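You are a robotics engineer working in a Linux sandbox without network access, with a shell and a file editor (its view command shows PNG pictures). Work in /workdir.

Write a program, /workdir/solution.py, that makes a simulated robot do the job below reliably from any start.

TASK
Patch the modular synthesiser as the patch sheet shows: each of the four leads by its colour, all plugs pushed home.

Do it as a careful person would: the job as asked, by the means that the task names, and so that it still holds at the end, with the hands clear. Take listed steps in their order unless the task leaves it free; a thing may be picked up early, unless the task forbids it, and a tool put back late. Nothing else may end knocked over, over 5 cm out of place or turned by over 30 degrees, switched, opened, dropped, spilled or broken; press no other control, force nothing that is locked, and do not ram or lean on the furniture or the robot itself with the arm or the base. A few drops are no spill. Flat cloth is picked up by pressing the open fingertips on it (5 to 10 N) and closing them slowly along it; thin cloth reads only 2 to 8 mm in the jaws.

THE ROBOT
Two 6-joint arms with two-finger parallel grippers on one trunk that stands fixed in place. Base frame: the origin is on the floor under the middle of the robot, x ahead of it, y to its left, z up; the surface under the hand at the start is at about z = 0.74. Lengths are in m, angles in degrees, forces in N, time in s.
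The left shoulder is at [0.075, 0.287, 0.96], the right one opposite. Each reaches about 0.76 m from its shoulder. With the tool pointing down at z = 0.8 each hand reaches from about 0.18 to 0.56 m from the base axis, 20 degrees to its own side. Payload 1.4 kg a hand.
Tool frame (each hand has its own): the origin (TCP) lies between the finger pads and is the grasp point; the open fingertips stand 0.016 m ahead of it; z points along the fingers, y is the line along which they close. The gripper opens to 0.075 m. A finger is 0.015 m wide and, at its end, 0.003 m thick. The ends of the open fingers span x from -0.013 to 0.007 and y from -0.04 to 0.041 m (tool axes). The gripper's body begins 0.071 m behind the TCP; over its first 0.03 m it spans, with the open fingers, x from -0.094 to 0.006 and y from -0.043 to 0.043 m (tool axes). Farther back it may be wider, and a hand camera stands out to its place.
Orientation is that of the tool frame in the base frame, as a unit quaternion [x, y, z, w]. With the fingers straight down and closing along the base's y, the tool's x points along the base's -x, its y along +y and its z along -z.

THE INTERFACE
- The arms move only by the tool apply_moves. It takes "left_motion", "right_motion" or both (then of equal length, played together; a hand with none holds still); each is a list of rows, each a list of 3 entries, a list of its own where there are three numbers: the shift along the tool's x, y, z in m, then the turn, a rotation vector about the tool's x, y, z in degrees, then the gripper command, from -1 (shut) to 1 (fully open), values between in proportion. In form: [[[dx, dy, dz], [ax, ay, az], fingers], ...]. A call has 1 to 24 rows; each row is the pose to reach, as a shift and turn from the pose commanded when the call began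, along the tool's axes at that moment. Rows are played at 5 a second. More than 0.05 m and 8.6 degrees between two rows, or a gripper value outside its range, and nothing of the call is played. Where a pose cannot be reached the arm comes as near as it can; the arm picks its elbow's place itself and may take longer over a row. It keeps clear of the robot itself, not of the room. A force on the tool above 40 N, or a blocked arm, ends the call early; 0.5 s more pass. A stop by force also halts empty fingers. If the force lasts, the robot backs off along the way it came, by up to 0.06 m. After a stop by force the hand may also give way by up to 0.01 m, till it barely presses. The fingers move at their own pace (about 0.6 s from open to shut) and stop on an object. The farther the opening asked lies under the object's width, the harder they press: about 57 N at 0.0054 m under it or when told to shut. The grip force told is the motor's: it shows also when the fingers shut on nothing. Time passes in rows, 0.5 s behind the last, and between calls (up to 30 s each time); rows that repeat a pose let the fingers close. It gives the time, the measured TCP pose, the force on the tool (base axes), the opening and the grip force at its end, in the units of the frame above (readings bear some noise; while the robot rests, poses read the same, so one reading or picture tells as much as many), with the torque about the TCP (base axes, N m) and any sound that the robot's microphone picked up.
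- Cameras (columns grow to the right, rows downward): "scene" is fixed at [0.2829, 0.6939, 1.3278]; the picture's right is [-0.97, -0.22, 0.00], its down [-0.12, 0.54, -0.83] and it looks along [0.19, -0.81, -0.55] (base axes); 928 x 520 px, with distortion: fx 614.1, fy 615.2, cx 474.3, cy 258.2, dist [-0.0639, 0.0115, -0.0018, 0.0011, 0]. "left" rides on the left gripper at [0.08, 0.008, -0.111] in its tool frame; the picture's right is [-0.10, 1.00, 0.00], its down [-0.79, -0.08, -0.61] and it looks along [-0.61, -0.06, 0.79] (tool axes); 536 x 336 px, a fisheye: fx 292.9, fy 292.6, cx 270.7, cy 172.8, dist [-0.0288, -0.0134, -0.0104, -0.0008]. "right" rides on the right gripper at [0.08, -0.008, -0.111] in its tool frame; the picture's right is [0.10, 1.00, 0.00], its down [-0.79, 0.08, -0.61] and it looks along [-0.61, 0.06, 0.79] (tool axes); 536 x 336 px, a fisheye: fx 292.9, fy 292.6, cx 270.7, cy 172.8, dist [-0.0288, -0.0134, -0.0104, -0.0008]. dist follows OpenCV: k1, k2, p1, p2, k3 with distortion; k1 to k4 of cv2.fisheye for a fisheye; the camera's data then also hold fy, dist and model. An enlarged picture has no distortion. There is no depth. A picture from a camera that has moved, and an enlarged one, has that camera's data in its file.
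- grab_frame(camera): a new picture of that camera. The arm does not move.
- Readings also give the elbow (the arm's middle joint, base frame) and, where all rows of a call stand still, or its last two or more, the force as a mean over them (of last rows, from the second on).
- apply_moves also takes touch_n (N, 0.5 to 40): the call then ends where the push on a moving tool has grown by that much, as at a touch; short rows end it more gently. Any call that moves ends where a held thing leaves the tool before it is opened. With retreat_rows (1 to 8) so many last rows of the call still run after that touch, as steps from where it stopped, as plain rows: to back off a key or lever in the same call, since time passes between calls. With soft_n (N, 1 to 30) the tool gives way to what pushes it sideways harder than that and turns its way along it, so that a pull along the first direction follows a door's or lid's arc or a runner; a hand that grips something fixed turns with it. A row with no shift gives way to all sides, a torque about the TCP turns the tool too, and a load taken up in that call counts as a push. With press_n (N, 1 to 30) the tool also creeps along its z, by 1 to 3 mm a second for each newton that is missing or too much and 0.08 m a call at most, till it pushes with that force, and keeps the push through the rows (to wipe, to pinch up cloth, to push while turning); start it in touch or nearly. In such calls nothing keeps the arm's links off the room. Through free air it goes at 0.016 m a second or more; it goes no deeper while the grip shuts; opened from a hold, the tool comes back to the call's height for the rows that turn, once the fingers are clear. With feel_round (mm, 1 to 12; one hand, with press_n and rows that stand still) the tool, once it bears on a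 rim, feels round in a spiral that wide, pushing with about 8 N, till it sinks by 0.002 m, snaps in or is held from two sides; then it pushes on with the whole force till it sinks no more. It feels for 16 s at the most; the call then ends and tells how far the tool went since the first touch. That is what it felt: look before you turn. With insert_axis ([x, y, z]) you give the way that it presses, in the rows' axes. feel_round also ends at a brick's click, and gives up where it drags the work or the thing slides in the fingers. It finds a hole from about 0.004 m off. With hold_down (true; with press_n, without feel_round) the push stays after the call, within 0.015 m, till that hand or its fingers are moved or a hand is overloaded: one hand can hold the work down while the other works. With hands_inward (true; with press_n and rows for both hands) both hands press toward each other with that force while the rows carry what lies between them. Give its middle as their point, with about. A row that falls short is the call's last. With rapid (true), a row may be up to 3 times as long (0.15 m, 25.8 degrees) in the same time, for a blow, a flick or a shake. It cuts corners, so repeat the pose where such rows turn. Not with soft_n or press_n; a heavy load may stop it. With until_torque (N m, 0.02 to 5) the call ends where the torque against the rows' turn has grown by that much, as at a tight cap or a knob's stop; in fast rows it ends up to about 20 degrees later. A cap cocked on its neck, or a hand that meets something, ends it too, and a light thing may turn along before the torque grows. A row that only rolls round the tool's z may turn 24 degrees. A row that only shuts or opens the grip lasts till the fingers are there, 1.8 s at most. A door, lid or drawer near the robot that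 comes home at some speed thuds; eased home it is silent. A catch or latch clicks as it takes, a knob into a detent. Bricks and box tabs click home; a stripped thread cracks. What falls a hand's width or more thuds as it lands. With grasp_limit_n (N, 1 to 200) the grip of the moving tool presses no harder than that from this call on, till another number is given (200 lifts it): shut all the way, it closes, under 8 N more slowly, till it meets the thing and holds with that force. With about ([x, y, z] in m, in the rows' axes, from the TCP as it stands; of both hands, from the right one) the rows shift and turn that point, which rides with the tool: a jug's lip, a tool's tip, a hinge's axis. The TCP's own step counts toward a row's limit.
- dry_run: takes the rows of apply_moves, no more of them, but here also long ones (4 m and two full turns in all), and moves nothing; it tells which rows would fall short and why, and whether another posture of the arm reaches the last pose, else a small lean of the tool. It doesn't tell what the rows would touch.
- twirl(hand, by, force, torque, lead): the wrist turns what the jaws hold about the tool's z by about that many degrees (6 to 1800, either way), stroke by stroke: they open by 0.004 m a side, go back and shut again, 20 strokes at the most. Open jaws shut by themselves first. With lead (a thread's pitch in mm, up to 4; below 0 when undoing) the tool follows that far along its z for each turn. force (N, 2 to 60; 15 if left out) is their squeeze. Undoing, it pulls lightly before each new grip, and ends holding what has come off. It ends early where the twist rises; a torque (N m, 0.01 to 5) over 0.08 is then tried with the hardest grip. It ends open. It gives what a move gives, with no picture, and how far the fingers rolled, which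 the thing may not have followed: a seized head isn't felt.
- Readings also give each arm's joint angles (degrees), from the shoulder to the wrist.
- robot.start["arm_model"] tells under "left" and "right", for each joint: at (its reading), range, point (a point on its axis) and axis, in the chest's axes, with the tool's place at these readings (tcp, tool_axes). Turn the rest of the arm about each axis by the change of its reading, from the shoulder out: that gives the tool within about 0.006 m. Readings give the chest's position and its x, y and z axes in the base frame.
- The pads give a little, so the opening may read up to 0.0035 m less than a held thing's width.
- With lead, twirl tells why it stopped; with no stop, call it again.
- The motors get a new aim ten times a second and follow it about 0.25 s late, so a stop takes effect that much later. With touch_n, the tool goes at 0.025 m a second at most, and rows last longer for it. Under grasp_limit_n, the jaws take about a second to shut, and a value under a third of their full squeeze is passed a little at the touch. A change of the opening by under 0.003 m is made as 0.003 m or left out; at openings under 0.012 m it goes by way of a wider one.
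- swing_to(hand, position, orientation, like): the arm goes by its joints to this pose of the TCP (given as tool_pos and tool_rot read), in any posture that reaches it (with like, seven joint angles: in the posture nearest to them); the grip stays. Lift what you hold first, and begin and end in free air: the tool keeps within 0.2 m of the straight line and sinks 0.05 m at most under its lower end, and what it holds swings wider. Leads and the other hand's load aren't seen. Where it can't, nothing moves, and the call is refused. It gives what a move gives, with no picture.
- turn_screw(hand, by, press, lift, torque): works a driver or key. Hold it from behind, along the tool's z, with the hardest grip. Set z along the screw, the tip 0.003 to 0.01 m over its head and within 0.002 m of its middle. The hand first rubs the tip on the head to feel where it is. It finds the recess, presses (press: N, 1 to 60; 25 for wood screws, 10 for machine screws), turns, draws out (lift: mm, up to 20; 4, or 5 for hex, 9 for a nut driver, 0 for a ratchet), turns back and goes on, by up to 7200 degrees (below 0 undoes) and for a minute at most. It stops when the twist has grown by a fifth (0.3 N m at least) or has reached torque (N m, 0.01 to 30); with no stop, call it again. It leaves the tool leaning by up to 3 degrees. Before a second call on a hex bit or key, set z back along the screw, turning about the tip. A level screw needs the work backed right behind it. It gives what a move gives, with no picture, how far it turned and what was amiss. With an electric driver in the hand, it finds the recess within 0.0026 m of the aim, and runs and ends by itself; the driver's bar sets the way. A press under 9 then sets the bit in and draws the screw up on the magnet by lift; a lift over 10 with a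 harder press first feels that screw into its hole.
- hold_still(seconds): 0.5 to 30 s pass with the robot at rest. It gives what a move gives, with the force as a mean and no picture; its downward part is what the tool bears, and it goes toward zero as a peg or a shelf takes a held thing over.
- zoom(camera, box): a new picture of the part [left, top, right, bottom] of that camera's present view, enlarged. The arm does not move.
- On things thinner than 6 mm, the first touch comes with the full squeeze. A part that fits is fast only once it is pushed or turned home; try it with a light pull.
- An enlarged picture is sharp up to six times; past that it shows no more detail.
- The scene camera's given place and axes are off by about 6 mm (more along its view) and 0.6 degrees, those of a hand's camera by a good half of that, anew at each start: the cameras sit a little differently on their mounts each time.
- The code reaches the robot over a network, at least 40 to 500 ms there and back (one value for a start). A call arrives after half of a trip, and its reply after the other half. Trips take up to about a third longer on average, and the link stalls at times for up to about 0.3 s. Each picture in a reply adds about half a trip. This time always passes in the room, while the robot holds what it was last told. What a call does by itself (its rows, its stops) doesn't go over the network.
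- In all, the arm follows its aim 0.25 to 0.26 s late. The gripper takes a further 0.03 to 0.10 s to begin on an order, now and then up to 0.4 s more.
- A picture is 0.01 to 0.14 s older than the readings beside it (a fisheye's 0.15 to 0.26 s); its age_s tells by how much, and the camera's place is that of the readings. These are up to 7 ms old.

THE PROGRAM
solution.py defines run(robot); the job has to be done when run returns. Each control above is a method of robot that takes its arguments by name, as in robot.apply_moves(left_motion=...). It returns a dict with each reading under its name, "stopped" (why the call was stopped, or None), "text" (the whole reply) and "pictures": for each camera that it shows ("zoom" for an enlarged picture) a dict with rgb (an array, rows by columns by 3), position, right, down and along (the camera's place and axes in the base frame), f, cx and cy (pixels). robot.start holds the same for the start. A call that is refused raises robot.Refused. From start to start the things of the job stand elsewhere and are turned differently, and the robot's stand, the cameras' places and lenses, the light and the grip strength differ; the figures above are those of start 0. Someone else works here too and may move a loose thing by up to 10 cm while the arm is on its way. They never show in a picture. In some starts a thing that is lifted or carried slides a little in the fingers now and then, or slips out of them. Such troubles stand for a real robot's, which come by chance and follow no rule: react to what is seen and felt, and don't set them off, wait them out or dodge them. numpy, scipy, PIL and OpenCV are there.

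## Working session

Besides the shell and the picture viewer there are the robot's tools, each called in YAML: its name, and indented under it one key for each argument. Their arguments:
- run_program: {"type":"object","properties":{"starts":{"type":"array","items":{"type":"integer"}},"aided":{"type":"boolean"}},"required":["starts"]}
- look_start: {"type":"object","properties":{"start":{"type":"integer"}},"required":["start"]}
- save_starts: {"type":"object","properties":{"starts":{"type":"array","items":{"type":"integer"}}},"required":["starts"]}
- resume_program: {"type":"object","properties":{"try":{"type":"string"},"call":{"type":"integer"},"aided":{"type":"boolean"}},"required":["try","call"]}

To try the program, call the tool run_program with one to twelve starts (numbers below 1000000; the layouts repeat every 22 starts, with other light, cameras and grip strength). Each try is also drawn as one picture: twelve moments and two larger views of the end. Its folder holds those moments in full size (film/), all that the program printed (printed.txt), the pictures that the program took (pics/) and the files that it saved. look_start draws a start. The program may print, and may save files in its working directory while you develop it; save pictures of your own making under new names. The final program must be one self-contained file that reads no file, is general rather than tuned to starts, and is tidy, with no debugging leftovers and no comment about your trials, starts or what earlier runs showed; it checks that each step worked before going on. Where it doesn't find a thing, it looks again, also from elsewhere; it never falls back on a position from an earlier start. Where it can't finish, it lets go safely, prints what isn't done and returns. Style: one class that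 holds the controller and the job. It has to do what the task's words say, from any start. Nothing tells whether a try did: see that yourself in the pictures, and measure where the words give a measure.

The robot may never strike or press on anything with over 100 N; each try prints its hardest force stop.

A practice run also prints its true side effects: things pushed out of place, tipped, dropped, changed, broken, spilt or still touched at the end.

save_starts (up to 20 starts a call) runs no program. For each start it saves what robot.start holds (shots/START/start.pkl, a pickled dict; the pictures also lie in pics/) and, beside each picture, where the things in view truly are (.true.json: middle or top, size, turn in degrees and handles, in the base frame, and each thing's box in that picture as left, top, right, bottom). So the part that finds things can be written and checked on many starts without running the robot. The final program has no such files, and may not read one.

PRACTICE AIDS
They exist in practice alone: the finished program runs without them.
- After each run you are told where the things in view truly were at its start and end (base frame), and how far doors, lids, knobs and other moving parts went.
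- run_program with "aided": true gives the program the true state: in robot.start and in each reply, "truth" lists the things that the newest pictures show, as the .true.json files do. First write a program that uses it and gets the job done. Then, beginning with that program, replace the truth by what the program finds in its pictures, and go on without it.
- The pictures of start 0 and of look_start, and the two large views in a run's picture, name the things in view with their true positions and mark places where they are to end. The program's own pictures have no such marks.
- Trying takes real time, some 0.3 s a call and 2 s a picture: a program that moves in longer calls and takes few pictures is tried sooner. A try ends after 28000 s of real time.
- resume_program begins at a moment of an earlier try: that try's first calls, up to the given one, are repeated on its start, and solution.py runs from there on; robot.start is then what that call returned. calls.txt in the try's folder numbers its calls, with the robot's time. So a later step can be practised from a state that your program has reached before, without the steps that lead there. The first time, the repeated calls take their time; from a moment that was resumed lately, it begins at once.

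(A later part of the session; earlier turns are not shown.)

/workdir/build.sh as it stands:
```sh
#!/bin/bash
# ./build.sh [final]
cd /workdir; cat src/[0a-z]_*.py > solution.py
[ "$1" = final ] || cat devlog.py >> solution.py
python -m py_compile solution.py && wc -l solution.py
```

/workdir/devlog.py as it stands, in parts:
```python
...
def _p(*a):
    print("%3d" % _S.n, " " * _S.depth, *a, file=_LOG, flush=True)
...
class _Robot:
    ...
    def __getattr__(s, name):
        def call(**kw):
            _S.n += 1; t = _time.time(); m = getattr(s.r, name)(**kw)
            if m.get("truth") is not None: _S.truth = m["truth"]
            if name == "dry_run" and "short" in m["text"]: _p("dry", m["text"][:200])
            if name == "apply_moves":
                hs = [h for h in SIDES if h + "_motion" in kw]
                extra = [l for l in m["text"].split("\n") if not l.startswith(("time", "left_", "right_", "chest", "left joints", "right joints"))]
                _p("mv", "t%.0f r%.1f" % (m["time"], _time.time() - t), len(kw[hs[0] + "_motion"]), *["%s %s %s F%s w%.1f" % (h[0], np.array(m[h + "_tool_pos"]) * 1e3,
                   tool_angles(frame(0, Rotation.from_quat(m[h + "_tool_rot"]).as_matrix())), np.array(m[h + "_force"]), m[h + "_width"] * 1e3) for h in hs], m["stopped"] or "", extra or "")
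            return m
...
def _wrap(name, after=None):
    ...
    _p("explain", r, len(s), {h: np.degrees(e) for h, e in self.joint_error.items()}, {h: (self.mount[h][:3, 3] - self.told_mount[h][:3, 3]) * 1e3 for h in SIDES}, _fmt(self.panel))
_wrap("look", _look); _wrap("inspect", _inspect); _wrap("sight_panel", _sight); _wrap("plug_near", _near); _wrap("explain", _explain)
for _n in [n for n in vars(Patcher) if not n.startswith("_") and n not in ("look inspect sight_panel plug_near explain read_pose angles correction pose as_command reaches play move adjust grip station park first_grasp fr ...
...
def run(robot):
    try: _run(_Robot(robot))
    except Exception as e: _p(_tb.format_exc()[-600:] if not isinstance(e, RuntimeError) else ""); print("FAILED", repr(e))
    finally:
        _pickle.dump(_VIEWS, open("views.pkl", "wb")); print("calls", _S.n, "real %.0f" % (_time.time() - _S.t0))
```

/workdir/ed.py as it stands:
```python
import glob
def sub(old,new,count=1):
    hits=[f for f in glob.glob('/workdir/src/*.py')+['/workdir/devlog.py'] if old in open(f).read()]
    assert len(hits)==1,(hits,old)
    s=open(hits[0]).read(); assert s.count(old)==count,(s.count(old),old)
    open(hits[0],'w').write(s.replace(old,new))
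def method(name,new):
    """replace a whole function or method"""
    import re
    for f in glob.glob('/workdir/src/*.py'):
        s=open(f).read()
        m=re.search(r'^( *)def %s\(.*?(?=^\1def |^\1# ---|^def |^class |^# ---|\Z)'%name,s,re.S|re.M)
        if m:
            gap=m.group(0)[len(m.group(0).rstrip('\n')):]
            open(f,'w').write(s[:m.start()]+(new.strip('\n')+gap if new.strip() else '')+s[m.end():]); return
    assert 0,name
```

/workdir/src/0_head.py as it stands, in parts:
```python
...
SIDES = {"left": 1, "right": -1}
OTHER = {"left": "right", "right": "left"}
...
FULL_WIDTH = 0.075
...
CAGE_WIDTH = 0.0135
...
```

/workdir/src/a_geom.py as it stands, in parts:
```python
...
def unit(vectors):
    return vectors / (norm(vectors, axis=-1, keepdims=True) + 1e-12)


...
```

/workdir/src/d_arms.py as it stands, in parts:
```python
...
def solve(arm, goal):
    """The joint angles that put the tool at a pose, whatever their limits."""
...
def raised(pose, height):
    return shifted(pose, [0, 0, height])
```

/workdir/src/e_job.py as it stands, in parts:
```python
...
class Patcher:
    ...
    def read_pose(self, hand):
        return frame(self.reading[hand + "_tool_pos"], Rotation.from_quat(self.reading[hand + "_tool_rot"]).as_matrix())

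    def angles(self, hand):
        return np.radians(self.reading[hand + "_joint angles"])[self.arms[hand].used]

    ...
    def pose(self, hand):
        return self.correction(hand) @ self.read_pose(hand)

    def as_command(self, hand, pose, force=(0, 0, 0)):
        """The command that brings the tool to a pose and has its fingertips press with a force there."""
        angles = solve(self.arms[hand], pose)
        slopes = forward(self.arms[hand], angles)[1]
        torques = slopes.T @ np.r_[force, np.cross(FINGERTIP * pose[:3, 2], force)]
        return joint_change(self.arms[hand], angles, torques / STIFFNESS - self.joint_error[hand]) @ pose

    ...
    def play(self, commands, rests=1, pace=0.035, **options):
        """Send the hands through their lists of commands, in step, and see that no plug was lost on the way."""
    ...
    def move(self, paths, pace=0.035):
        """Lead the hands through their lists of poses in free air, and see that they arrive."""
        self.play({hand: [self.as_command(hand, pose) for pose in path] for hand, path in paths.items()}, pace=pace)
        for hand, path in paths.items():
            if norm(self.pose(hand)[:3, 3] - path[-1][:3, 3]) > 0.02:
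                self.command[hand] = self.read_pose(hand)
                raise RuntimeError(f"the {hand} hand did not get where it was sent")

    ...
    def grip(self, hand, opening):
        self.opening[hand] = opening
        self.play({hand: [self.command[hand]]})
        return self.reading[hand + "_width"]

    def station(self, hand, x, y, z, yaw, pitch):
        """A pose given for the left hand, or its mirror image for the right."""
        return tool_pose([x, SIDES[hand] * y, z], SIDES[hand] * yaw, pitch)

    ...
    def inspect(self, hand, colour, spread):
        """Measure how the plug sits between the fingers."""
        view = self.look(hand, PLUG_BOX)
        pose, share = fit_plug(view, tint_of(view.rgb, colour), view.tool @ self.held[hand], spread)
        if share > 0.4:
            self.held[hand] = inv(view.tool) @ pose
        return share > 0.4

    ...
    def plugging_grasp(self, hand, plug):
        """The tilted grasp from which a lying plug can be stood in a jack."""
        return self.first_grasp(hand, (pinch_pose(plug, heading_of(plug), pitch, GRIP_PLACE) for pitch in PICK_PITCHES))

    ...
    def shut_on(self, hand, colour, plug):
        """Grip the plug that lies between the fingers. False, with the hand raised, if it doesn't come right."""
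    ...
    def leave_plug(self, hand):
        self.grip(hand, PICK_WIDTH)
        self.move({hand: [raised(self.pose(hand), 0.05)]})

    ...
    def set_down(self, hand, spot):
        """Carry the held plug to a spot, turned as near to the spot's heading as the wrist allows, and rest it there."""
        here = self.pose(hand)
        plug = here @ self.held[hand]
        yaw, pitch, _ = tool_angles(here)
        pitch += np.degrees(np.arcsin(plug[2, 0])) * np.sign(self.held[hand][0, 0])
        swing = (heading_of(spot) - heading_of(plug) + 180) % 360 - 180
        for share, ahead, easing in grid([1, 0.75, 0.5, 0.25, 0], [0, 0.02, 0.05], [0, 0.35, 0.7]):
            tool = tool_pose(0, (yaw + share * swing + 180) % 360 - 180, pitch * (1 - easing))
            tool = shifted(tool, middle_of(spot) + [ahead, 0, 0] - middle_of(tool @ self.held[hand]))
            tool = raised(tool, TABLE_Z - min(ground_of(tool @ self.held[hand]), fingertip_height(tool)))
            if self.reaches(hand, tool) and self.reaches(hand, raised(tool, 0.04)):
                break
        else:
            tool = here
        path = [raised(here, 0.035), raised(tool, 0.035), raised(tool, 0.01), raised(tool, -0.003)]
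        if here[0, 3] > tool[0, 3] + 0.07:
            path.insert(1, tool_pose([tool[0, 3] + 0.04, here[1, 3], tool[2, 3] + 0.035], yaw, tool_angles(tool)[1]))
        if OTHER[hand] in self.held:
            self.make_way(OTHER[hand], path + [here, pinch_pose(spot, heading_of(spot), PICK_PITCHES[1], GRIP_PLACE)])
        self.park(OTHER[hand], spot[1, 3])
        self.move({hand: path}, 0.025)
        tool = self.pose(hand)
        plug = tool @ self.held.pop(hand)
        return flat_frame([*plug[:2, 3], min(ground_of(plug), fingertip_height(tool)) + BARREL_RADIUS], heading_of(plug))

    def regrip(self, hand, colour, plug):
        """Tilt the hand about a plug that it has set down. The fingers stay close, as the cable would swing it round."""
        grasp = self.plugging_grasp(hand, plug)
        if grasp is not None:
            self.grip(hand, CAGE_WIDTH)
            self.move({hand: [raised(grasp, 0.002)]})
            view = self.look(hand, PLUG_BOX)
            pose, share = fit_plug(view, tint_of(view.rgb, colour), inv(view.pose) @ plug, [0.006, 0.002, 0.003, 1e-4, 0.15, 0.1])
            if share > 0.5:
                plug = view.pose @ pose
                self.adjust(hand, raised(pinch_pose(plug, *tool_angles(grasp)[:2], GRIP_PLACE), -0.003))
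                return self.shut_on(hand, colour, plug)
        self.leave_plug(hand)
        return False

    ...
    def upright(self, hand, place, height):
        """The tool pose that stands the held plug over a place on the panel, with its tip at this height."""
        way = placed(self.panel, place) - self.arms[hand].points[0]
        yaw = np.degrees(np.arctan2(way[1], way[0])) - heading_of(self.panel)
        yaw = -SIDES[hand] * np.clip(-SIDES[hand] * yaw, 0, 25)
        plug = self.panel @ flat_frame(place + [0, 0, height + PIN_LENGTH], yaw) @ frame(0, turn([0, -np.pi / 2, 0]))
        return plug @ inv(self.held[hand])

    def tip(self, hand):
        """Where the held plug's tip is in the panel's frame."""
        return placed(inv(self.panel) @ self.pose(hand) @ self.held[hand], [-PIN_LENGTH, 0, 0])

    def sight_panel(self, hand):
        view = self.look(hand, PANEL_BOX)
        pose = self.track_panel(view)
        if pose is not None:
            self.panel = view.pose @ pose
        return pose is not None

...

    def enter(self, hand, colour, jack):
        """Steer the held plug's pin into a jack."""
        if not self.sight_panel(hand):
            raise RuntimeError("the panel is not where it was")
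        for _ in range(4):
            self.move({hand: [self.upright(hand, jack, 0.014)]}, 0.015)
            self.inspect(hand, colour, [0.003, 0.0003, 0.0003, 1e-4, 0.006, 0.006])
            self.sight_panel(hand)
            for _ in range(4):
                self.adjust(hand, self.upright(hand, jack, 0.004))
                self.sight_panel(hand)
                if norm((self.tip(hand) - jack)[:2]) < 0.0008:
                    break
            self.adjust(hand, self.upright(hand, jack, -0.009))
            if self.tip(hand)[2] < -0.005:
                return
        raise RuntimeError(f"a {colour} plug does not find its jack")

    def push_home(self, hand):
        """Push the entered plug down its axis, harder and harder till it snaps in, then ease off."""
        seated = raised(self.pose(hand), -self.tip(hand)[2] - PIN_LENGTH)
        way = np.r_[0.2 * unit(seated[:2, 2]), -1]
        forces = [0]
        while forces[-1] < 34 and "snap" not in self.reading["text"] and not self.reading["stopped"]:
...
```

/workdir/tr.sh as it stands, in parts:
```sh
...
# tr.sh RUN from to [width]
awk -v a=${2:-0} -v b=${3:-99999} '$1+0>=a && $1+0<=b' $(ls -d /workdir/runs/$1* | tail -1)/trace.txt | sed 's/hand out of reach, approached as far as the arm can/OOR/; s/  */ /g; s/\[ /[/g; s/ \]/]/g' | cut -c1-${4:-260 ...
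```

```bash
cd /workdir; cat > e1.py <<'E'
from ed import *
sub('''            if name == "dry_run" and''','''            if name == "zoom" and not hasattr(_S, "keys"): _S.keys = 1; _p("zoom keys", list(m), m["text"][:300])
            if name == "dry_run" and''')
sub('''_wrap("look", _look);''','''_LAG = []
def _lag(self, r, commands, *a):
    for h in commands:
        _LAG.append(dict(n=_S.n, hand=h, cmd=solve(self.arms[h], self.command[h]), read=solve(self.arms[h], self.read_pose(h)), angles=self.angles(h), force=self.reading[h + "_force"],
                         stopped=self.reading["stopped"], path=[solve(self.arms[h], c) for c in commands[h]], held=h in self.held, tip=self.tip(h) if h in self.held else None))
    for h in commands:
        if h in self.held and abs(self.tip(h)[2]) < 0.02 and self.tip(h)[0] > -0.065: _p("   tip", h, self.tip(h) * 1e3, "lag", np.degrees([k for k in _LAG if k["hand"] == h][-1]["cmd"] - self.angles(h)))
_wrap("play", _lag)
_wrap("look", _look);''')
sub('''_pickle.dump(_VIEWS, open("views.pkl", "wb"));''','''_pickle.dump(_VIEWS, open("views.pkl", "wb")); _pickle.dump(_LAG, open("lag.pkl", "wb"));''')
method('regrip','''
    def regrip(self, hand, colour, plug):
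        """Tilt the hand about a plug that it has set down. The fingers stay close, as the cable would swing it round."""
        grasp = self.plugging_grasp(hand, plug)
        if grasp is None:
            self.leave_plug(hand)
            return False
        self.grip(hand, CAGE_WIDTH)
        self.move({hand: [raised(grasp, 0.002)]})
        self.adjust(hand, raised(grasp, -0.003))
        return self.shut_on(hand, colour, plug)
''')
method('adjust','''
    def adjust(self, hand, *goals, force=(0, 0, 0)):
        """Make a short move from where the hand has got to, which also takes out what it trails."""
        trail = inv(self.read_pose(hand)) @ self.command[hand]
        self.play({hand: [self.as_command(hand, goal, force) @ trail for goal in goals]}, pace=0.008)
''')
method('enter','''
    def enter(self, hand, colour, jack):
        """Steer the held plug's pin into a jack. Its camera tells depth poorly, so it lands short and slides ahead."""
        if not self.sight_panel(hand):
            raise RuntimeError("the panel is not where it was")
        for _ in range(4):
            self.move({hand: [self.upright(hand, jack, 0.014)]}, 0.015)
            self.inspect(hand, colour, [0.003, 0.0003, 0.0003, 1e-4, 0.006, 0.006])
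            self.sight_panel(hand)
            ahead = unit((inv(self.panel) @ self.pose(hand))[:3, 2] * [1, 1, 0])
            for _ in range(4):
                self.adjust(hand, self.upright(hand, jack - 0.004 * ahead, 0.003))
                self.sight_panel(hand)
                miss = self.tip(hand) - jack
                if abs(np.cross(miss, ahead)[2]) < 0.0008 and -0.006 < miss @ ahead < -0.002:
                    break
            start = self.tip(hand) * [1, 1, 0]
            self.adjust(hand, *[self.upright(hand, start + way * ahead, 0) for way in np.arange(0, 0.0101, 0.001)], force=(0, 0, -2.5))
            self.sight_panel(hand)
            if self.tip(hand)[2] < -0.002:
                return
        raise RuntimeError(f"a {colour} plug does not find its jack")
''')
sub('''        self.park(OTHER[hand], spot[1, 3])
''','''        self.park(OTHER[hand], here[1, 3], spot[1, 3])
''')
method('park','''
    def park(self, hand, *away_from):
        """Take a free hand up and out to its side, clear of where the other one is and is to work."""
        if hand not in self.held:
            self.opening[hand] = FULL_WIDTH
            inner = max(SIDES[hand] * y for y in (self.pose(OTHER[hand])[1, 3], *away_from))
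            self.move({hand: [self.station(hand, 0.31, np.clip(inner + 0.27, 0.24, 0.5), 0.97, 0, -3)]})
''')
sub("self.park(OTHER[hand], here[1, 3], spot[1, 3])","self.park(OTHER[hand], spot[1, 3])")
E
python e1.py; ./build.sh
```

```text
1203 solution.py
```

run_program:
  starts: [3,5,9,15]
  aided: true

```text
start 3: the program ran to its end; ended at 138 s after 126 calls; force stops 0; side effects: ms red lead b is still touched; ms red lead is still touched; picture: runs/014_start3/film.png
truly, at the start (base frame, m): red synthesiser lead middle [0.376, 0.058, 0.743]; red patch plug middle [0.305, 0.12, 0.745], turned -118.0 degrees; red patch plug middle [0.284, 0.081, 0.745], turned -118.0 degrees; yellow synthesiser lead middle [0.483, -0.211, 0.743]; yellow patch plug middle [0.389, -0.222, 0.745], turned -69.0 degrees; yellow patch plug middle [0.405, -0.263, 0.745], turned -69.0 degrees; green synthesiser lead middle [0.361, 0.276, 0.743]; green patch plug middle [0.268, 0.268, 0.745], turned -71.0 degrees; green patch plug middle [0.282, 0.226, 0.745], turned -71.0 degrees; blue synthesiser lead middle [0.476, -0.046, 0.743]; blue patch plug middle [0.386, -0.073, 0.745], turned -60.0 degrees; blue patch plug middle [0.408, -0.111, 0.745], turned -60.0 degrees; oscillator knob middle [0.565, 0.096, 0.805], turned to 0.0 degrees (shut -135.0, open 135.0); filter knob middle [0.562, 0.036, 0.805], turned to 0.0 degrees (shut -135.0, open 135.0); wave knob middle [0.559, -0.023, 0.805], turned to 0.0 degrees (shut -135.0, open 135.0); modular synthesiser middle [0.537, -0.022, 0.77], turned -93.0 degrees
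truly, at the end (base frame, m): red synthesiser lead middle [0.442, 0.046, 0.903]; red patch plug middle [0.498, 0.086, 0.811], turned -60.0 degrees; red patch plug middle [0.447, -0.021, 0.855], turned -68.0 degrees; yellow synthesiser lead middle [0.483, -0.211, 0.743]; yellow patch plug middle [0.389, -0.222, 0.745], turned -69.0 degrees; yellow patch plug middle [0.405, -0.263, 0.745], turned -69.0 degrees; green synthesiser lead middle [0.361, 0.276, 0.743]; green patch plug middle [0.268, 0.268, 0.745], turned -71.0 degrees; green patch plug middle [0.282, 0.226, 0.745], turned -71.0 degrees; blue synthesiser lead middle [0.476, -0.046, 0.743]; blue patch plug middle [0.39, -0.078, 0.745], turned -55.0 degrees; blue patch plug middle [0.408, -0.111, 0.745], turned -60.0 degrees; oscillator knob middle [0.565, 0.096, 0.805], turned to 0.0 degrees (shut -135.0, open 135.0); wave knob middle [0.559, -0.023, 0.805], turned to 0.0 degrees (shut -135.0, open 135.0); modular synthesiser middle [0.537, -0.022, 0.77], turned -93.0 degrees; filter knob middle [0.562, 0.036, 0.805], turned to 0.0 degrees (shut -135.0, open 135.0)
truly, parts that move: oscillator knob turns from -135 (shut) to 135 (open) degrees: 0 at the start, 0 to 0 on the way, 0 at the end; filter knob turns from -135 (shut) to 135 (open) degrees: 0 at the start, 0 to 0 on the way, 0 at the end; wave knob turns from -135 (shut) to 135 (open) degrees: 0 at the start, 0 to 0 on the way, 0 at the end; amplifier knob turns from -135 (shut) to 135 (open) degrees: 0 at the start, 0 to 0 on the way, 0 at the end; envelope knob turns from -135 (shut) to 135 (open) degrees: 0 at the start, 0 to 0 on the way, 0 at the end
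FAILED RuntimeError('the left hand did not get where it was sent')
calls 126 real 228

start 5: the program ran to its end; ended at 167 s after 113 calls; force stops 0; side effects: none; picture: runs/014_start5/film.png
truly, at the start (base frame, m): red synthesiser lead middle [0.408, 0.205, 0.743]; red patch plug middle [0.314, 0.199, 0.745], turned -73.0 degrees; red patch plug middle [0.327, 0.157, 0.745], turned -73.0 degrees; yellow synthesiser lead middle [0.446, -0.12, 0.743]; yellow patch plug middle [0.355, -0.096, 0.745], turned -91.0 degrees; yellow patch plug middle [0.354, -0.14, 0.745], turned -91.0 degrees; green synthesiser lead middle [0.442, 0.314, 0.743]; green patch plug middle [0.374, 0.38, 0.745], turned -120.0 degrees; green patch plug middle [0.352, 0.342, 0.745], turned -120.0 degrees; blue synthesiser lead middle [0.441, 0.066, 0.743]; blue patch plug middle [0.348, 0.076, 0.745], turned -83.0 degrees; blue patch plug middle [0.353, 0.033, 0.745], turned -83.0 degrees; oscillator knob middle [0.593, 0.248, 0.805], turned to -0.0 degrees (shut -135.0, open 135.0); filter knob middle [0.59, 0.188, 0.805], turned to -0.0 degrees (shut -135.0, open 135.0); wave knob middle [0.587, 0.129, 0.805], turned to -0.0 degrees (shut -135.0, open 135.0); modular synthesiser middle [0.565, 0.13, 0.77], turned -93.0 degrees
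truly, at the end (base frame, m): red synthesiser lead middle [0.538, 0.279, 0.857]; red patch plug middle [0.499, 0.269, 0.757], turned -57.0 degrees; red patch plug middle [0.557, 0.205, 0.813], turned -47.0 degrees; yellow synthesiser lead middle [0.446, -0.12, 0.743]; yellow patch plug middle [0.355, -0.096, 0.745], turned -91.0 degrees; yellow patch plug middle [0.354, -0.14, 0.745], turned -91.0 degrees; green synthesiser lead middle [0.442, 0.314, 0.743]; green patch plug middle [0.374, 0.38, 0.745], turned -120.0 degrees; green patch plug middle [0.352, 0.342, 0.745], turned -120.0 degrees; blue synthesiser lead middle [0.439, 0.062, 0.743]; blue patch plug middle [0.346, 0.061, 0.745], turned -77.0 degrees; blue patch plug middle [0.353, 0.031, 0.745], turned -84.0 degrees; wave knob middle [0.587, 0.129, 0.805], turned to -0.0 degrees (shut -135.0, open 135.0); filter knob middle [0.59, 0.188, 0.805], turned to -0.0 degrees (shut -135.0, open 135.0); modular synthesiser middle [0.565, 0.13, 0.77], turned -93.0 degrees; envelope knob middle [0.584, 0.069, 0.805], turned to -0.0 degrees (shut -135.0, open 135.0)
truly, parts that move: oscillator knob turns from -135 (shut) to 135 (open) degrees: -0 at the start, -0 to -0 on the way, -0 at the end; filter knob turns from -135 (shut) to 135 (open) degrees: -0 at the start, -0 to -0 on the way, -0 at the end; wave knob turns from -135 (shut) to 135 (open) degrees: -0 at the start, -0 to -0 on the way, -0 at the end; envelope knob turns from -135 (shut) to 135 (open) degrees: -0 at the start, -0 to -0 on the way, -0 at the end; amplifier knob turns from -135 (shut) to 135 (open) degrees: -0 at the start, -0 to -0 on the way, -0 at the end
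FAILED RuntimeError('the left hand did not get where it was sent')
calls 113 real 272

start 9: the program ran to its end; ended at 188 s after 180 calls; force stops 0; side effects: ms red lead a is still touched; ms red lead b is still touched; picture: runs/014_start9/film.png
truly, at the start (base frame, m): red synthesiser lead middle [0.436, -0.03, 0.743]; red patch plug middle [0.344, -0.049, 0.745], turned -65.0 degrees; red patch plug middle [0.362, -0.088, 0.745], turned -65.0 degrees; yellow synthesiser lead middle [0.418, -0.26, 0.743]; yellow patch plug middle [0.332, -0.22, 0.745], turned -101.0 degrees; yellow patch plug middle [0.323, -0.264, 0.745], turned -101.0 degrees; green synthesiser lead middle [0.377, 0.083, 0.743]; green patch plug middle [0.283, 0.096, 0.745], turned -84.0 degrees; green patch plug middle [0.288, 0.053, 0.745], turned -84.0 degrees; blue synthesiser lead middle [0.472, -0.159, 0.743]; blue patch plug middle [0.382, -0.132, 0.745], turned -93.0 degrees; blue patch plug middle [0.379, -0.176, 0.745], turned -93.0 degrees; amplifier knob middle [0.563, -0.208, 0.805], turned to -0.0 degrees (shut -135.0, open 135.0); envelope knob middle [0.564, -0.148, 0.805], turned to -0.0 degrees (shut -135.0, open 135.0); wave knob middle [0.566, -0.088, 0.805], turned to -0.0 degrees (shut -135.0, open 135.0); modular synthesiser middle [0.544, -0.087, 0.77], turned -92.0 degrees
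truly, at the end (base frame, m): red synthesiser lead middle [0.509, -0.015, 0.918]; red patch plug middle [0.534, 0.049, 0.822], turned -137.0 degrees; red patch plug middle [0.453, -0.09, 0.856], turned -88.0 degrees; yellow synthesiser lead middle [0.418, -0.26, 0.743]; yellow patch plug middle [0.332, -0.22, 0.745], turned -101.0 degrees; yellow patch plug middle [0.323, -0.264, 0.745], turned -101.0 degrees; green synthesiser lead middle [0.369, 0.087, 0.743]; green patch plug middle [0.274, 0.096, 0.745], turned -81.0 degrees; green patch plug middle [0.283, 0.052, 0.745], turned -82.0 degrees; blue synthesiser lead middle [0.472, -0.159, 0.743]; blue patch plug middle [0.382, -0.132, 0.745], turned -94.0 degrees; blue patch plug middle [0.379, -0.176, 0.745], turned -93.0 degrees; oscillator knob middle [0.569, 0.032, 0.805], turned to 0.0 degrees (shut -135.0, open 135.0); filter knob middle [0.568, -0.028, 0.805], turned to 0.0 degrees (shut -135.0, open 135.0); wave knob middle [0.566, -0.088, 0.805], turned to 0.0 degrees (shut -135.0, open 135.0); modular synthesiser middle [0.544, -0.087, 0.77], turned -92.0 degrees
truly, parts that move: amplifier knob turns from -135 (shut) to 135 (open) degrees: -0 at the start, -0 to -0 on the way, -0 at the end; envelope knob turns from -135 (shut) to 135 (open) degrees: -0 at the start, -0 to -0 on the way, -0 at the end; wave knob turns from -135 (shut) to 135 (open) degrees: -0 at the start, -0 to -0 on the way, 0 at the end; oscillator knob turns from -135 (shut) to 135 (open) degrees: -0 at the start, -0 to -0 on the way, 0 at the end; filter knob turns from -135 (shut) to 135 (open) degrees: -0 at the start, -0 to -0 on the way, 0 at the end
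FAILED RuntimeError('a red plug does not find its jack')
calls 180 real 302

start 15: the program ran to its end; ended at 194 s after 152 calls; force stops 0; side effects: none; picture: runs/014_start15/film.png
truly, at the start (base frame, m): red synthesiser lead middle [0.408, 0.079, 0.743]; red patch plug middle [0.314, 0.067, 0.745], turned -69.0 degrees; red patch plug middle [0.33, 0.026, 0.745], turned -69.0 degrees; yellow synthesiser lead middle [0.434, -0.288, 0.743]; yellow patch plug middle [0.371, -0.218, 0.745], turned -125.0 degrees; yellow patch plug middle [0.346, -0.254, 0.745], turned -125.0 degrees; green synthesiser lead middle [0.475, 0.213, 0.743]; green patch plug middle [0.406, 0.276, 0.745], turned -118.0 degrees; green patch plug middle [0.385, 0.238, 0.745], turned -118.0 degrees; blue synthesiser lead middle [0.385, -0.048, 0.743]; blue patch plug middle [0.296, -0.018, 0.745], turned -95.0 degrees; blue patch plug middle [0.292, -0.062, 0.745], turned -95.0 degrees; envelope knob middle [0.578, -0.099, 0.805], turned to -0.0 degrees (shut -135.0, open 135.0); amplifier knob middle [0.581, -0.159, 0.805], turned to -0.0 degrees (shut -135.0, open 135.0); wave knob middle [0.576, -0.04, 0.805], turned to -0.0 degrees (shut -135.0, open 135.0); modular synthesiser middle [0.554, -0.041, 0.77], turned -88.0 degrees
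truly, at the end (base frame, m): red synthesiser lead middle [0.531, 0.062, 0.901]; red patch plug middle [0.536, 0.094, 0.808], turned -92.0 degrees; red patch plug middle [0.54, 0.033, 0.816], turned -42.0 degrees; yellow synthesiser lead middle [0.434, -0.288, 0.743]; yellow patch plug middle [0.371, -0.218, 0.745], turned -125.0 degrees; yellow patch plug middle [0.346, -0.254, 0.745], turned -125.0 degrees; green synthesiser lead middle [0.475, 0.213, 0.743]; green patch plug middle [0.406, 0.276, 0.745], turned -118.0 degrees; green patch plug middle [0.385, 0.238, 0.745], turned -118.0 degrees; blue synthesiser lead middle [0.385, -0.048, 0.743]; blue patch plug middle [0.296, -0.018, 0.745], turned -95.0 degrees; blue patch plug middle [0.292, -0.062, 0.745], turned -95.0 degrees; amplifier knob middle [0.581, -0.159, 0.805], turned to 0.0 degrees (shut -135.0, open 135.0); oscillator knob middle [0.57, 0.08, 0.805], turned to 0.0 degrees (shut -135.0, open 135.0); envelope knob middle [0.578, -0.099, 0.805], turned to 0.0 degrees (shut -135.0, open 135.0); wave knob middle [0.576, -0.04, 0.805], turned to 0.0 degrees (shut -135.0, open 135.0)
truly, parts that move: envelope knob turns from -135 (shut) to 135 (open) degrees: -0 at the start, -0 to -0 on the way, 0 at the end; amplifier knob turns from -135 (shut) to 135 (open) degrees: -0 at the start, -0 to -0 on the way, 0 at the end; wave knob turns from -135 (shut) to 135 (open) degrees: -0 at the start, -0 to -0 on the way, 0 at the end; oscillator knob turns from -135 (shut) to 135 (open) degrees: -0 at the start, -0 to -0 on the way, 0 at the end; filter knob turns from -135 (shut) to 135 (open) degrees: -0 at the start, -0 to -0 on the way, 0 at the end
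FAILED RuntimeError('the left hand did not get where it was sent')
calls 152 real 333
```

```bash
cd /workdir; grep "zoom keys" runs/014_start3/trace.txt | cut -c1-400; for s in 3; do awk '/bring_lead/{p=1} p' runs/014_start$s/trace.txt | sed 's/  */ /g; s/\[ /[/g; s/ \]/]/g' | cut -c1-230; done
```

```text
  2    zoom keys ['stopped', 'text', '2.29 times; it has an f, cx and cy of its own', 'truth', 'pictures'] 2.29 times; it has an f, cx and cy of its own
 81 > bring_lead left [-12. 135. 0.]
 82 mv t87 r12.5 21 l [479.9 124.7 857.3] [-24. 49.8 -0.5] F[0.3 -0.6 0.5] w8.9 r [436. -20.3 871.9] [20.4 52.3 2.7] F[-0.1 0.5 0.3] w9.6 ['the left forearm leant on something, up to 8 N']
 82 > enter left red [-12. 135. 0.]
 83 sight True <[538.9 -35.2 797.9] h-4> pitch -0.2 tip [-51.4 133.4 32.9] true plug [485. 117. 856.] tilt 10
 84 mv t88 r3.0 4 l [517.4 123.2 839.3] [-22. 49.7 -1.] F[-0.7 0.3 -0.2] w8.9 
 84 tip left [-13.8 133.6 15.1] lag [-0.3 0.3 -0.3 -0.1 -0.1 -0.2]
 85 inspect False tip in tool [15.1 -0. 36.5] axis 38.1 0.1
 86 sight True <[539.2 -35.7 798.2] h-4> pitch 0.0 tip [-14. 134.1 14.8] true plug [523. 115. 838.] tilt 10
 87 mv t91 r2.6 3 l [519.3 124.1 830.8] [-21.9 50.1 -1.] F[0.2 -1.1 1.] w8.9 
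 87 tip left [-11.9 135. 6.4] lag [-0.3 0.2 0.7 -0.5 -0.2 -0.4]
 88 sight True <[539.2 -35.8 798.3] h-4> pitch -0.3 tip [-11.9 135.2 6.4] true plug [525. 117. 830.] tilt 9
 89 mv t92 r2.3 2 l [515. 126.1 825.7] [-21.9 49.5 -0.9] F[-0.2 0. -0.1] w8.9 
 89 tip left [-16.5 137.2 1.] lag [-0.2 0.1 0.5 -0.4 -0.2 -0.4]
 90 sight True <[539.2 -35.5 798.3] h-4> pitch 0.2 tip [-16.4 136.9 1.1] true plug [520. 118. 824.] tilt 10
 91 mv t96 r6.6 14 l [520.1 124.8 822.4] [-22. 49.2 -1.2] F[-1.8 0.6 4.2] w8.9 
 91 tip left [-11.4 135.6 -2.4] lag [-0.1 1.2 0.5 1.9 -0. -0.4]
 92 sight True <[539.1 -35.5 797.4] h-4> pitch 0.5 tip [-11.3 135.5 -1.7] true plug [526. 117. 822.] tilt 10
 93 mv t98 r3.1 4 l [518.8 125.2 835.1] [-21.9 49.4 -1.] F[-0.3 -0.3 -1.] w8.9 
 93 tip left [-12.6 136.1 11.1] lag [0.1 -0.4 -0.1 0.2 0.1 -0.1]
 94 inspect False tip in tool [15.1 -0. 36.5] axis 38.1 0.1
 95 sight True <[538.7 -36.8 798.3] h-4> pitch 0.3 tip [-12.5 137.4 10.4] true plug [524. 118. 834.] tilt 10
 96 mv t100 r2.2 3 l [517.6 124.1 833.6] [-22.1 49.8 -0.9] F[0.7 -0.4 0.5] w8.9 
 96 tip left [-13.5 136.1 9.1] lag [0.1 0.2 0.6 -0.8 -0. -0.2]
 97 sight True <[538.4 -36.7 798.6] h-4> pitch -0.0 tip [-13.2 136. 9.] true plug [523. 118. 832.] tilt 10
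 98 mv t102 r2.2 2 l [513.6 124.2 828.1] [-22.5 50. -1.] F[0. 0.4 0.6] w8.9 
 98 tip left [-17.1 135.8 3.6] lag [0.2 0.5 0.3 -0.6 0.1 -0.1]
 99 sight True <[538. -37.3 798.1] h-4> pitch -0.3 tip [-16.9 136.4 3.8] true plug [520. 118. 827.] tilt 10
100 mv t106 r6.9 15 l [520.2 121.7 822.3] [-22.5 49. -0.8] F[-1.7 0.3 3.9] w8.9 
100 tip left [-10.7 134.4 -2.4] lag [0.1 1.4 0.6 1.5 0.2 -0.]
101 sight True <[537.7 -37.1 797.5] h-4> pitch 0.5 tip [-10.4 134.2 -1.9] true plug [526. 115. 822.] tilt 10
102 mv t108 r3.1 4 l [517. 123.6 835.2] [-22.2 49. -1.] F[0.5 1. -0.9] w8.9 
102 tip left [-13.8 136. 10.9] lag [0.1 -0.2 0. -0.4 0.1 0.]
103 inspect True tip in tool [15. -0.1 36.5] axis 38.1 0.0
104 sight True <[538.6 -36.6 798.2] h-4> pitch 0.7 tip [-14.4 135.4 10.5] true plug [522. 117. 834.] tilt 11
105 mv t110 r2.6 3 l [518.6 122.8 834.] [-22.3 50.4 -0.9] F[-0.1 -0.1 -0.2] w8.9 
105 tip left [-12.1 134.5 9.9] lag [0.1 0.1 0.8 -1. 0.2 0.]
106 sight True <[538.6 -36.6 798.] h-4> pitch -0.6 tip [-12.2 134.5 10.1] true plug [524. 116. 833.] tilt 9
107 mv t112 r2.3 2 l [514.8 125.5 826.7] [-22.2 49.8 -0.9] F[0.4 0. 0.6] w8.9 
107 tip left [-16.3 137.2 2.5] lag [0.1 0.2 0.5 -0.8 0.2 0.1]
108 sight True <[538.9 -36.1 798.3] h-4> pitch -0.1 tip [-16.4 136.7 2.2] true plug [520. 118. 826.] tilt 10
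109 mv t116 r7.4 15 l [519. 122.4 822.3] [-21.9 48.9 -1.] F[-2.4 0.7 4.8] w8.9 
109 tip left [-12.5 133.9 -2.6] lag [-0.1 1.4 0.5 1.4 -0. -0.2]
110 sight True <[538.3 -36.5 797.1] h-4> pitch 0.7 tip [-12.1 134.2 -1.6] true plug [525. 116. 822.] tilt 11
111 mv t118 r2.5 4 l [517.7 122.8 834.7] [-22.3 49.5 -0.9] F[-0.3 0.7 -0.9] w8.9 
111 tip left [-13.3 134.5 11.1] lag [-0.1 -0.3 -0.3 0.4 -0.1 -0.1]
112 inspect True tip in tool [15. -0.2 36.5] axis 38.1 0.0
113 sight True <[538.4 -37. 798.5] h-4> pitch 0.2 tip [-13.5 134.9 9.9] true plug [523. 116. 834.] tilt 10
114 mv t120 r1.9 2 l [515.3 124.5 831.7] [-22. 49.6 -1.] F[1. -0.1 -0.9] w8.9 
114 tip left [-15.8 136.5 6.9] lag [-0.1 0.3 0.2 -0.7 -0. -0.1]
115 sight True <[538.4 -36.4 798.1] h-4> pitch 0.1 tip [-15.7 135.9 7.2] true plug [521. 117. 831.] tilt 10
116 mv t124 r7.9 15 l [522.2 121.9 822.2] [-22.2 49.2 -0.9] F[-1.7 1.2 3.8] w8.9 
116 tip left [-8.9 133.7 -2.4] lag [-0.1 1.2 0.6 1.6 -0.2 -0.1]
117 sight True <[538.5 -36.5 797.7] h-4> pitch 0.4 tip [-8.9 133.8 -2.] true plug [528. 115. 822.] tilt 10
117 > push_home left
118 mv t127 r3.9 7 l [523.2 122.3 819.8] [-22.2 49.8 -0.9] F[-6.2 3.3 19.4] w8.9 
118 tip left [-7.6 134.1 -4.1] lag [0.1 5.4 2.3 8.4 0.1 0.1]
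119 mv t128 r2.3 3 l [521.3 122.3 818.1] [-21.9 48.9 -1.] F[-7.7 3.2 22.5] w8.9 
119 tip left [-9.9 134.2 -6.2] lag [0. 6.7 3.5 11. 0. -0.1]
120 mv t130 r2.4 3 l [518.9 122.7 812.4] [-22.2 48. -1.] F[-7.1 2.9 25.6] w8.9 
120 tip left [-12.8 134.6 -12.3] lag [-0.1 7.6 4.5 13.9 0. -0.]
121 mv t131 r2.7 3 l [516.9 124.7 810.] [-21.9 47.6 -0.9] F[-8.6 3.8 30.9] w8.9 
121 tip left [-15. 136.7 -14.9] lag [0. 9.1 5.1 17.2 0. -0.]
122 mv t132 r2.1 3 l [516. 124.3 809.1] [-21.7 47.4 -1.1] F[-6.3 2.6 31.4] w8.9 
122 tip left [-16. 136.3 -15.9] lag [-0.1 10.6 6. 20.5 -0.2 -0.3]
123 mv t134 r3.4 3 l [529.6 119.3 827.4] [-21.4 52.2 -1.3] F[-1.5 1.6 2.6] w8.9 stopped in row 3 (left hand): the arm was blocked; the commanded pose is now the measured one ['stops so far: 1', 'stopped in row 3 (left hand): the a
123 tip left [-0.1 130.8 4.6] lag [-0. -0. 0.2 -0.1 -0.1 -0.]
124 mv t135 r1.8 2 l [524.7 120.6 822.] [-21.4 50.4 -1.4] F[-3.2 1.3 3.4] w8.9 ['stops so far: 1']
124 tip left [-5.8 132.3 -1.6] lag [-0. -0.2 0.2 -1.7 -0.1 -0.]
124 > let_go left
125 mv t137 r2.0 2 l [518.8 123. 814.7] [-21.5 48.3 -1.1] F[-1.6 0.8 0.1] w17.8 ['stops so far: 1']
126 mv t138 r3.5 5 l [472.2 141.6 830.7] [-21.8 43.3 -0.7] F[0.6 -0.1 1.2] w17.8 ['stops so far: 1']
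126 ! let_go RuntimeError('the left hand did not get where it was sent')
126 ! plug_in RuntimeError('the left hand did not get where it was sent')
126 
```

```bash
cd /workdir; for s in 5; do awk '/bring_lead/{p=1} p' runs/014_start$s/trace.txt | sed 's/  */ /g; s/\[ /[/g; s/ \]/]/g' | cut -c1-230; done
```

```text
 64 > bring_lead left [-12. 135. 0.]
 65 mv t93 r14.5 21 l [503.7 266.9 869.6] [0.1 52.7 -3.7] F[-0.5 0.1 -0.1] w8.8 r [464.7 126.5 873.9] [20.2 59.8 2.1] F[-0.2 -0.9 -0.4] w9.1 
 65 > enter left red [-12. 135. 0.]
 66 sight True <[560.6 131.9 798.4] h-3> pitch 0.3 tip [-53.9 133.8 30.1] true plug [510. 266. 853.] tilt 18
 67 mv t95 r3.3 4 l [543.3 265.4 852.7] [0.1 52.7 -3.7] F[-0.7 0. -1.] w8.8 
 67 tip left [-14.3 133.9 13.2] lag [-0.2 0.3 -0.2 -0.3 -0.2 -0.3]
 68 inspect True tip in tool [18.4 0. 34.9] axis 38.7 -0.1
 69 sight True <[560.7 132. 798.6] h-3> pitch 0.4 tip [-14.4 133.8 12.9] true plug [549. 264. 836.] tilt 18
 70 mv t98 r2.8 3 l [543.5 267.2 845.7] [-0.2 53.3 -3.5] F[-0.6 -0.8 0.4] w8.8 
 70 tip left [-14. 135.6 6.] lag [-0.2 0.4 0.3 -0.9 -0.3 -0.2]
 71 sight True <[560.7 132. 798.6] h-3> pitch -0.2 tip [-13.9 135.5 6.1] true plug [550. 266. 829.] tilt 18
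 72 mv t100 r2.4 2 l [540.9 267.2 841.4] [0. 53.2 -3.6] F[-0.5 -0.4 1.] w8.8 
 72 tip left [-16.6 135.4 1.9] lag [-0.1 0.3 -0.1 -0.3 -0.3 -0.2]
 73 sight True <[560.5 131.9 798.6] h-3> pitch -0.2 tip [-16.4 135.5 1.8] true plug [547. 266. 825.] tilt 18
 74 mv t105 r7.2 14 l [546.2 266.9 836.6] [-0.3 52. -3.5] F[-1.7 -0.2 4.4] w8.8 
 74 tip left [-11.9 135.4 -3.2] lag [-0.1 1.4 0.1 1.3 -0.1 -0.2]
 75 sight True <[560.1 131.5 797.4] h-3> pitch 0.9 tip [-11.6 135.8 -2.2] true plug [552. 266. 821.] tilt 19
 75 > push_home left
 76 mv t108 r5.0 7 l [546.7 267.7 833.2] [-0. 52.5 -3.8] F[-6.2 0.7 18.4] w8.8 
 76 tip left [-10.8 136.5 -5.5] lag [0.1 5.2 2.3 8.1 0.2 -0.]
 77 mv t109 r2.4 3 l [544.8 266.5 831.2] [-0.1 51.8 -3.8] F[-6.3 1. 19.9] w8.8 
 77 tip left [-13.1 135.3 -7.6] lag [-0.1 6.5 3.3 10.8 0.1 -0.1]
 78 mv t111 r2.8 3 l [542.5 267. 825.4] [-0.2 50.9 -3.6] F[-5.4 -0.2 23.3] w8.8 
 78 tip left [-16.1 135.7 -13.5] lag [0. 7.3 4.3 13.7 0.1 -0.1]
 79 mv t112 r2.6 3 l [540.4 266.9 822.1] [-0.2 50.3 -3.6] F[-3.9 0.8 26.2] w8.8 
 79 tip left [-18.6 135.5 -16.9] lag [-0.1 8.5 5. 16.9 -0. -0.1]
 80 mv t114 r2.2 3 l [540. 266.8 820.7] [-0.3 50.2 -3.4] F[-4.6 0.2 30.2] w8.8 
 80 tip left [-19.1 135.5 -18.3] lag [-0.1 9.8 5.7 20.4 -0. -0.1]
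 81 mv t116 r3.9 3 l [563.5 265.6 829.4] [0.4 56.2 -4.4] F[-4.4 0.3 8.8] w8.8 stopped in row 3 (left hand): the arm was blocked; the commanded pose is now the measured one ['stops so far: 1', 'stopped in row 3 (left hand): the arm
 81 tip left [8.7 135. -8.5] lag [-0. 0. 0.1 0. 0. 0.1]
 82 mv t117 r1.9 2 l [563.5 265.6 829.5] [0.2 56. -4.3] F[-1.4 0. 0.7] w8.8 ['stops so far: 1']
 82 tip left [8.6 135. -8.4] lag [-0. 0. 0.3 -0.6 0. 0.1]
 82 > let_go left
 83 mv t119 r3.0 2 l [554.3 265.4 820.3] [-0.3 52.9 -3.8] F[1.9 0.6 -0.3] w17.8 ['stops so far: 1']
 84 mv t120 r4.6 5 l [504.7 268.9 838.5] [-0.9 48. -3.1] F[0.1 0. 0.3] w17.8 ['stops so far: 1']
 84 > gap_under left red [-12. 135. 0.]
 85 mv t122 r3.3 2 l [503.8 269.4 837.9] [-0.9 48. -3.1] F[1.6 -0.4 0.1] w49.7 ['stops so far: 1']
 86 sight True <[560.2 131.1 798.6] h-3> 
 88 mv t125 r4.6 4 l [445.5 309.9 871.1] [-1.4 43.5 -2.] F[-0.1 -0.1 1.1] w49.7 ['stops so far: 1']
 89 mv t128 r3.6 9 l [315.7 477.5 975.2] [2.3 -5.7 0.5] F[-0.6 0.2 -0.7] w74.5 ['stops so far: 1']
 90 mv t129 r3.7 5 r [506.6 201.6 870.] [20.6 59.7 1.9] F[-1.5 -1.4 -0.5] w8.8 ['stops so far: 1']
 90 > enter right red [-12. 75. 0.]
 91 sight True <[558.6 133.8 800.3] h-3> pitch 0.0 tip [-50.6 70.7 30.4] true plug [519. 203. 853.] tilt 2
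 92 mv t132 r3.6 4 r [544. 202.6 857.3] [19.4 59.9 3.1] F[-1.4 -1.9 -0.7] w8.8 ['stops so far: 1']
 92 tip right [-13.1 74.6 17.8] lag [-0. 0.6 -0.3 -0.4 -0.1 -0.4]
 93 inspect True tip in tool [25.1 0. 28.8] axis 30.6 -0.1
 94 sight True <[560.4 133. 800.4] h-3> pitch 0.1 tip [-15.1 75.3 17.7] true plug [555. 206. 840.] tilt 2
 95 mv t135 r2.7 3 r [544.1 201.9 843.5] [19.5 59.8 2.9] F[0.7 0.7 -0.3] w8.8 ['stops so far: 1']
 95 tip right [-15.1 74.3 3.9] lag [-0. 0. 1.3 -1.6 -0.1 -0.6]
 96 sight True <[560.6 132.5 800.6] h-3> pitch 0.2 tip [-15.4 74.8 3.7] true plug [554. 205. 826.] tilt 2
 97 mv t136 r2.3 2 r [544.3 201. 839.3] [19.5 60.4 2.9] F[0.9 2.2 0.1] w8.8 ['stops so far: 1']
 97 tip right [-14.8 74. -0.3] lag [-0.1 -0. 0.2 0.1 -0.2 -0.3]
 98 sight True <[560.8 132.3 800.9] h-3> pitch -0.4 tip [-15.1 74.1 -0.6] true plug [555. 204. 822.] tilt 2
 99 mv t141 r8.1 15 r [548.5 202. 834.7] [20.8 58.6 1.8] F[-1.9 -3.3 2.7] w8.8 ['stops so far: 1']
 99 tip right [-11.7 74.9 -5.5] lag [-0.2 2. -0.9 2.1 -0.4 -0.5]
100 sight True <[560.9 132. 799.4] h-3> pitch 1.0 tip [-11.7 75.3 -3.9] true plug [558. 206. 819.] tilt 4
100 > push_home right
101 mv t144 r6.2 9 r [546.2 201.8 825.4] [21.1 58.3 1.4] F[-1.8 -0.6 11.5] w8.8 ['stops so far: 1']
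101 tip right [-14.1 74.5 -13.2] lag [-0.7 6.3 2.6 9.7 -2.1 -0.1]
102 mv t146 r4.1 5 r [545.4 201.2 822.1] [21.6 57.8 1.] F[-3. -0.5 17.1] w8.8 ['stops so far: 1']
102 tip right [-15.2 73.6 -16.6] lag [-0.8 8.3 3.9 13.2 -2.7 -0.1]
103 mv t148 r4.0 5 r [543.7 199.7 817.3] [21.6 57.3 1.1] F[-3.3 -1. 20.5] w8.8 ['stops so far: 1']
104 mv t151 r4.8 5 r [547.8 202.2 827.5] [20.3 59.7 1.9] F[-11.3 -11.2 6.9] w8.8 stopped in row 5 (right hand): the arm was blocked; the commanded pose is now the measured one ['stops so far: 2', 'stopped in row 5 (right hand): th
104 tip right [-11.9 75.4 -10.9] lag [-0.1 -0. 0.1 -0. -0.1 -0.]
105 mv t152 r2.1 2 r [547.4 202.5 829.] [20.7 59.3 1.3] F[-2. -2.7 1.4] w8.8 ['stops so far: 2']
105 tip right [-12.4 75.5 -9.4] lag [-0.1 -0.8 2.3 -1.9 -0.2 -0.]
105 > let_go right
106 mv t154 r1.9 2 r [543.7 200.6 819.5] [21.3 57.6 1.2] F[-1.2 -1.1 0.1] w17.8 ['stops so far: 2']
107 mv t156 r1.2 5 r [502.6 181.9 829.4] [22.9 54.3 0.] F[1.1 1.2 0.1] w17.8 ['stops so far: 2']
107 > gap_under right red [-12. 75. 0.]
108 mv t157 r0.7 2 r [502. 181.7 828.4] [23.1 54.3 -0.] F[0.7 0.5 0.2] w50.0 ['stops so far: 2']
109 sight True <[558.8 133.8 800.4] h-3> 
110 < gap_under 0.0046
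111 mv t160 r1.0 4 r [451.2 138.3 854.4] [24.2 51. -0.9] F[0.7 1.5 -1.1] w50.0 ['stops so far: 2']
112 mv t164 r1.9 13 r [322.5 -241.8 977.5] [-0.3 -5. -1.] F[-0.8 -0.1 0.4] w74.9 ['stops so far: 2']
112 > take_lead blue
112 > survey blue 2
113 mv t167 r1.5 12 l [334.9 146.4 999.3] [2.3 -5.2 -0.8] F[1.3 -1.2 1.] w74.5 r [339.2 -140.2 997.7] [-0.3 -3.9 -0.7] F[-2.2 -0.2 -0.6] w74.9 ['right hand out of reach, approached as far as the arm can: row 10 (row 10: joint 4 at
113 ! survey RuntimeError('the left hand did not get where it was sent')
113 ! take_lead RuntimeError('the left hand did not get where it was sent')
113 
```

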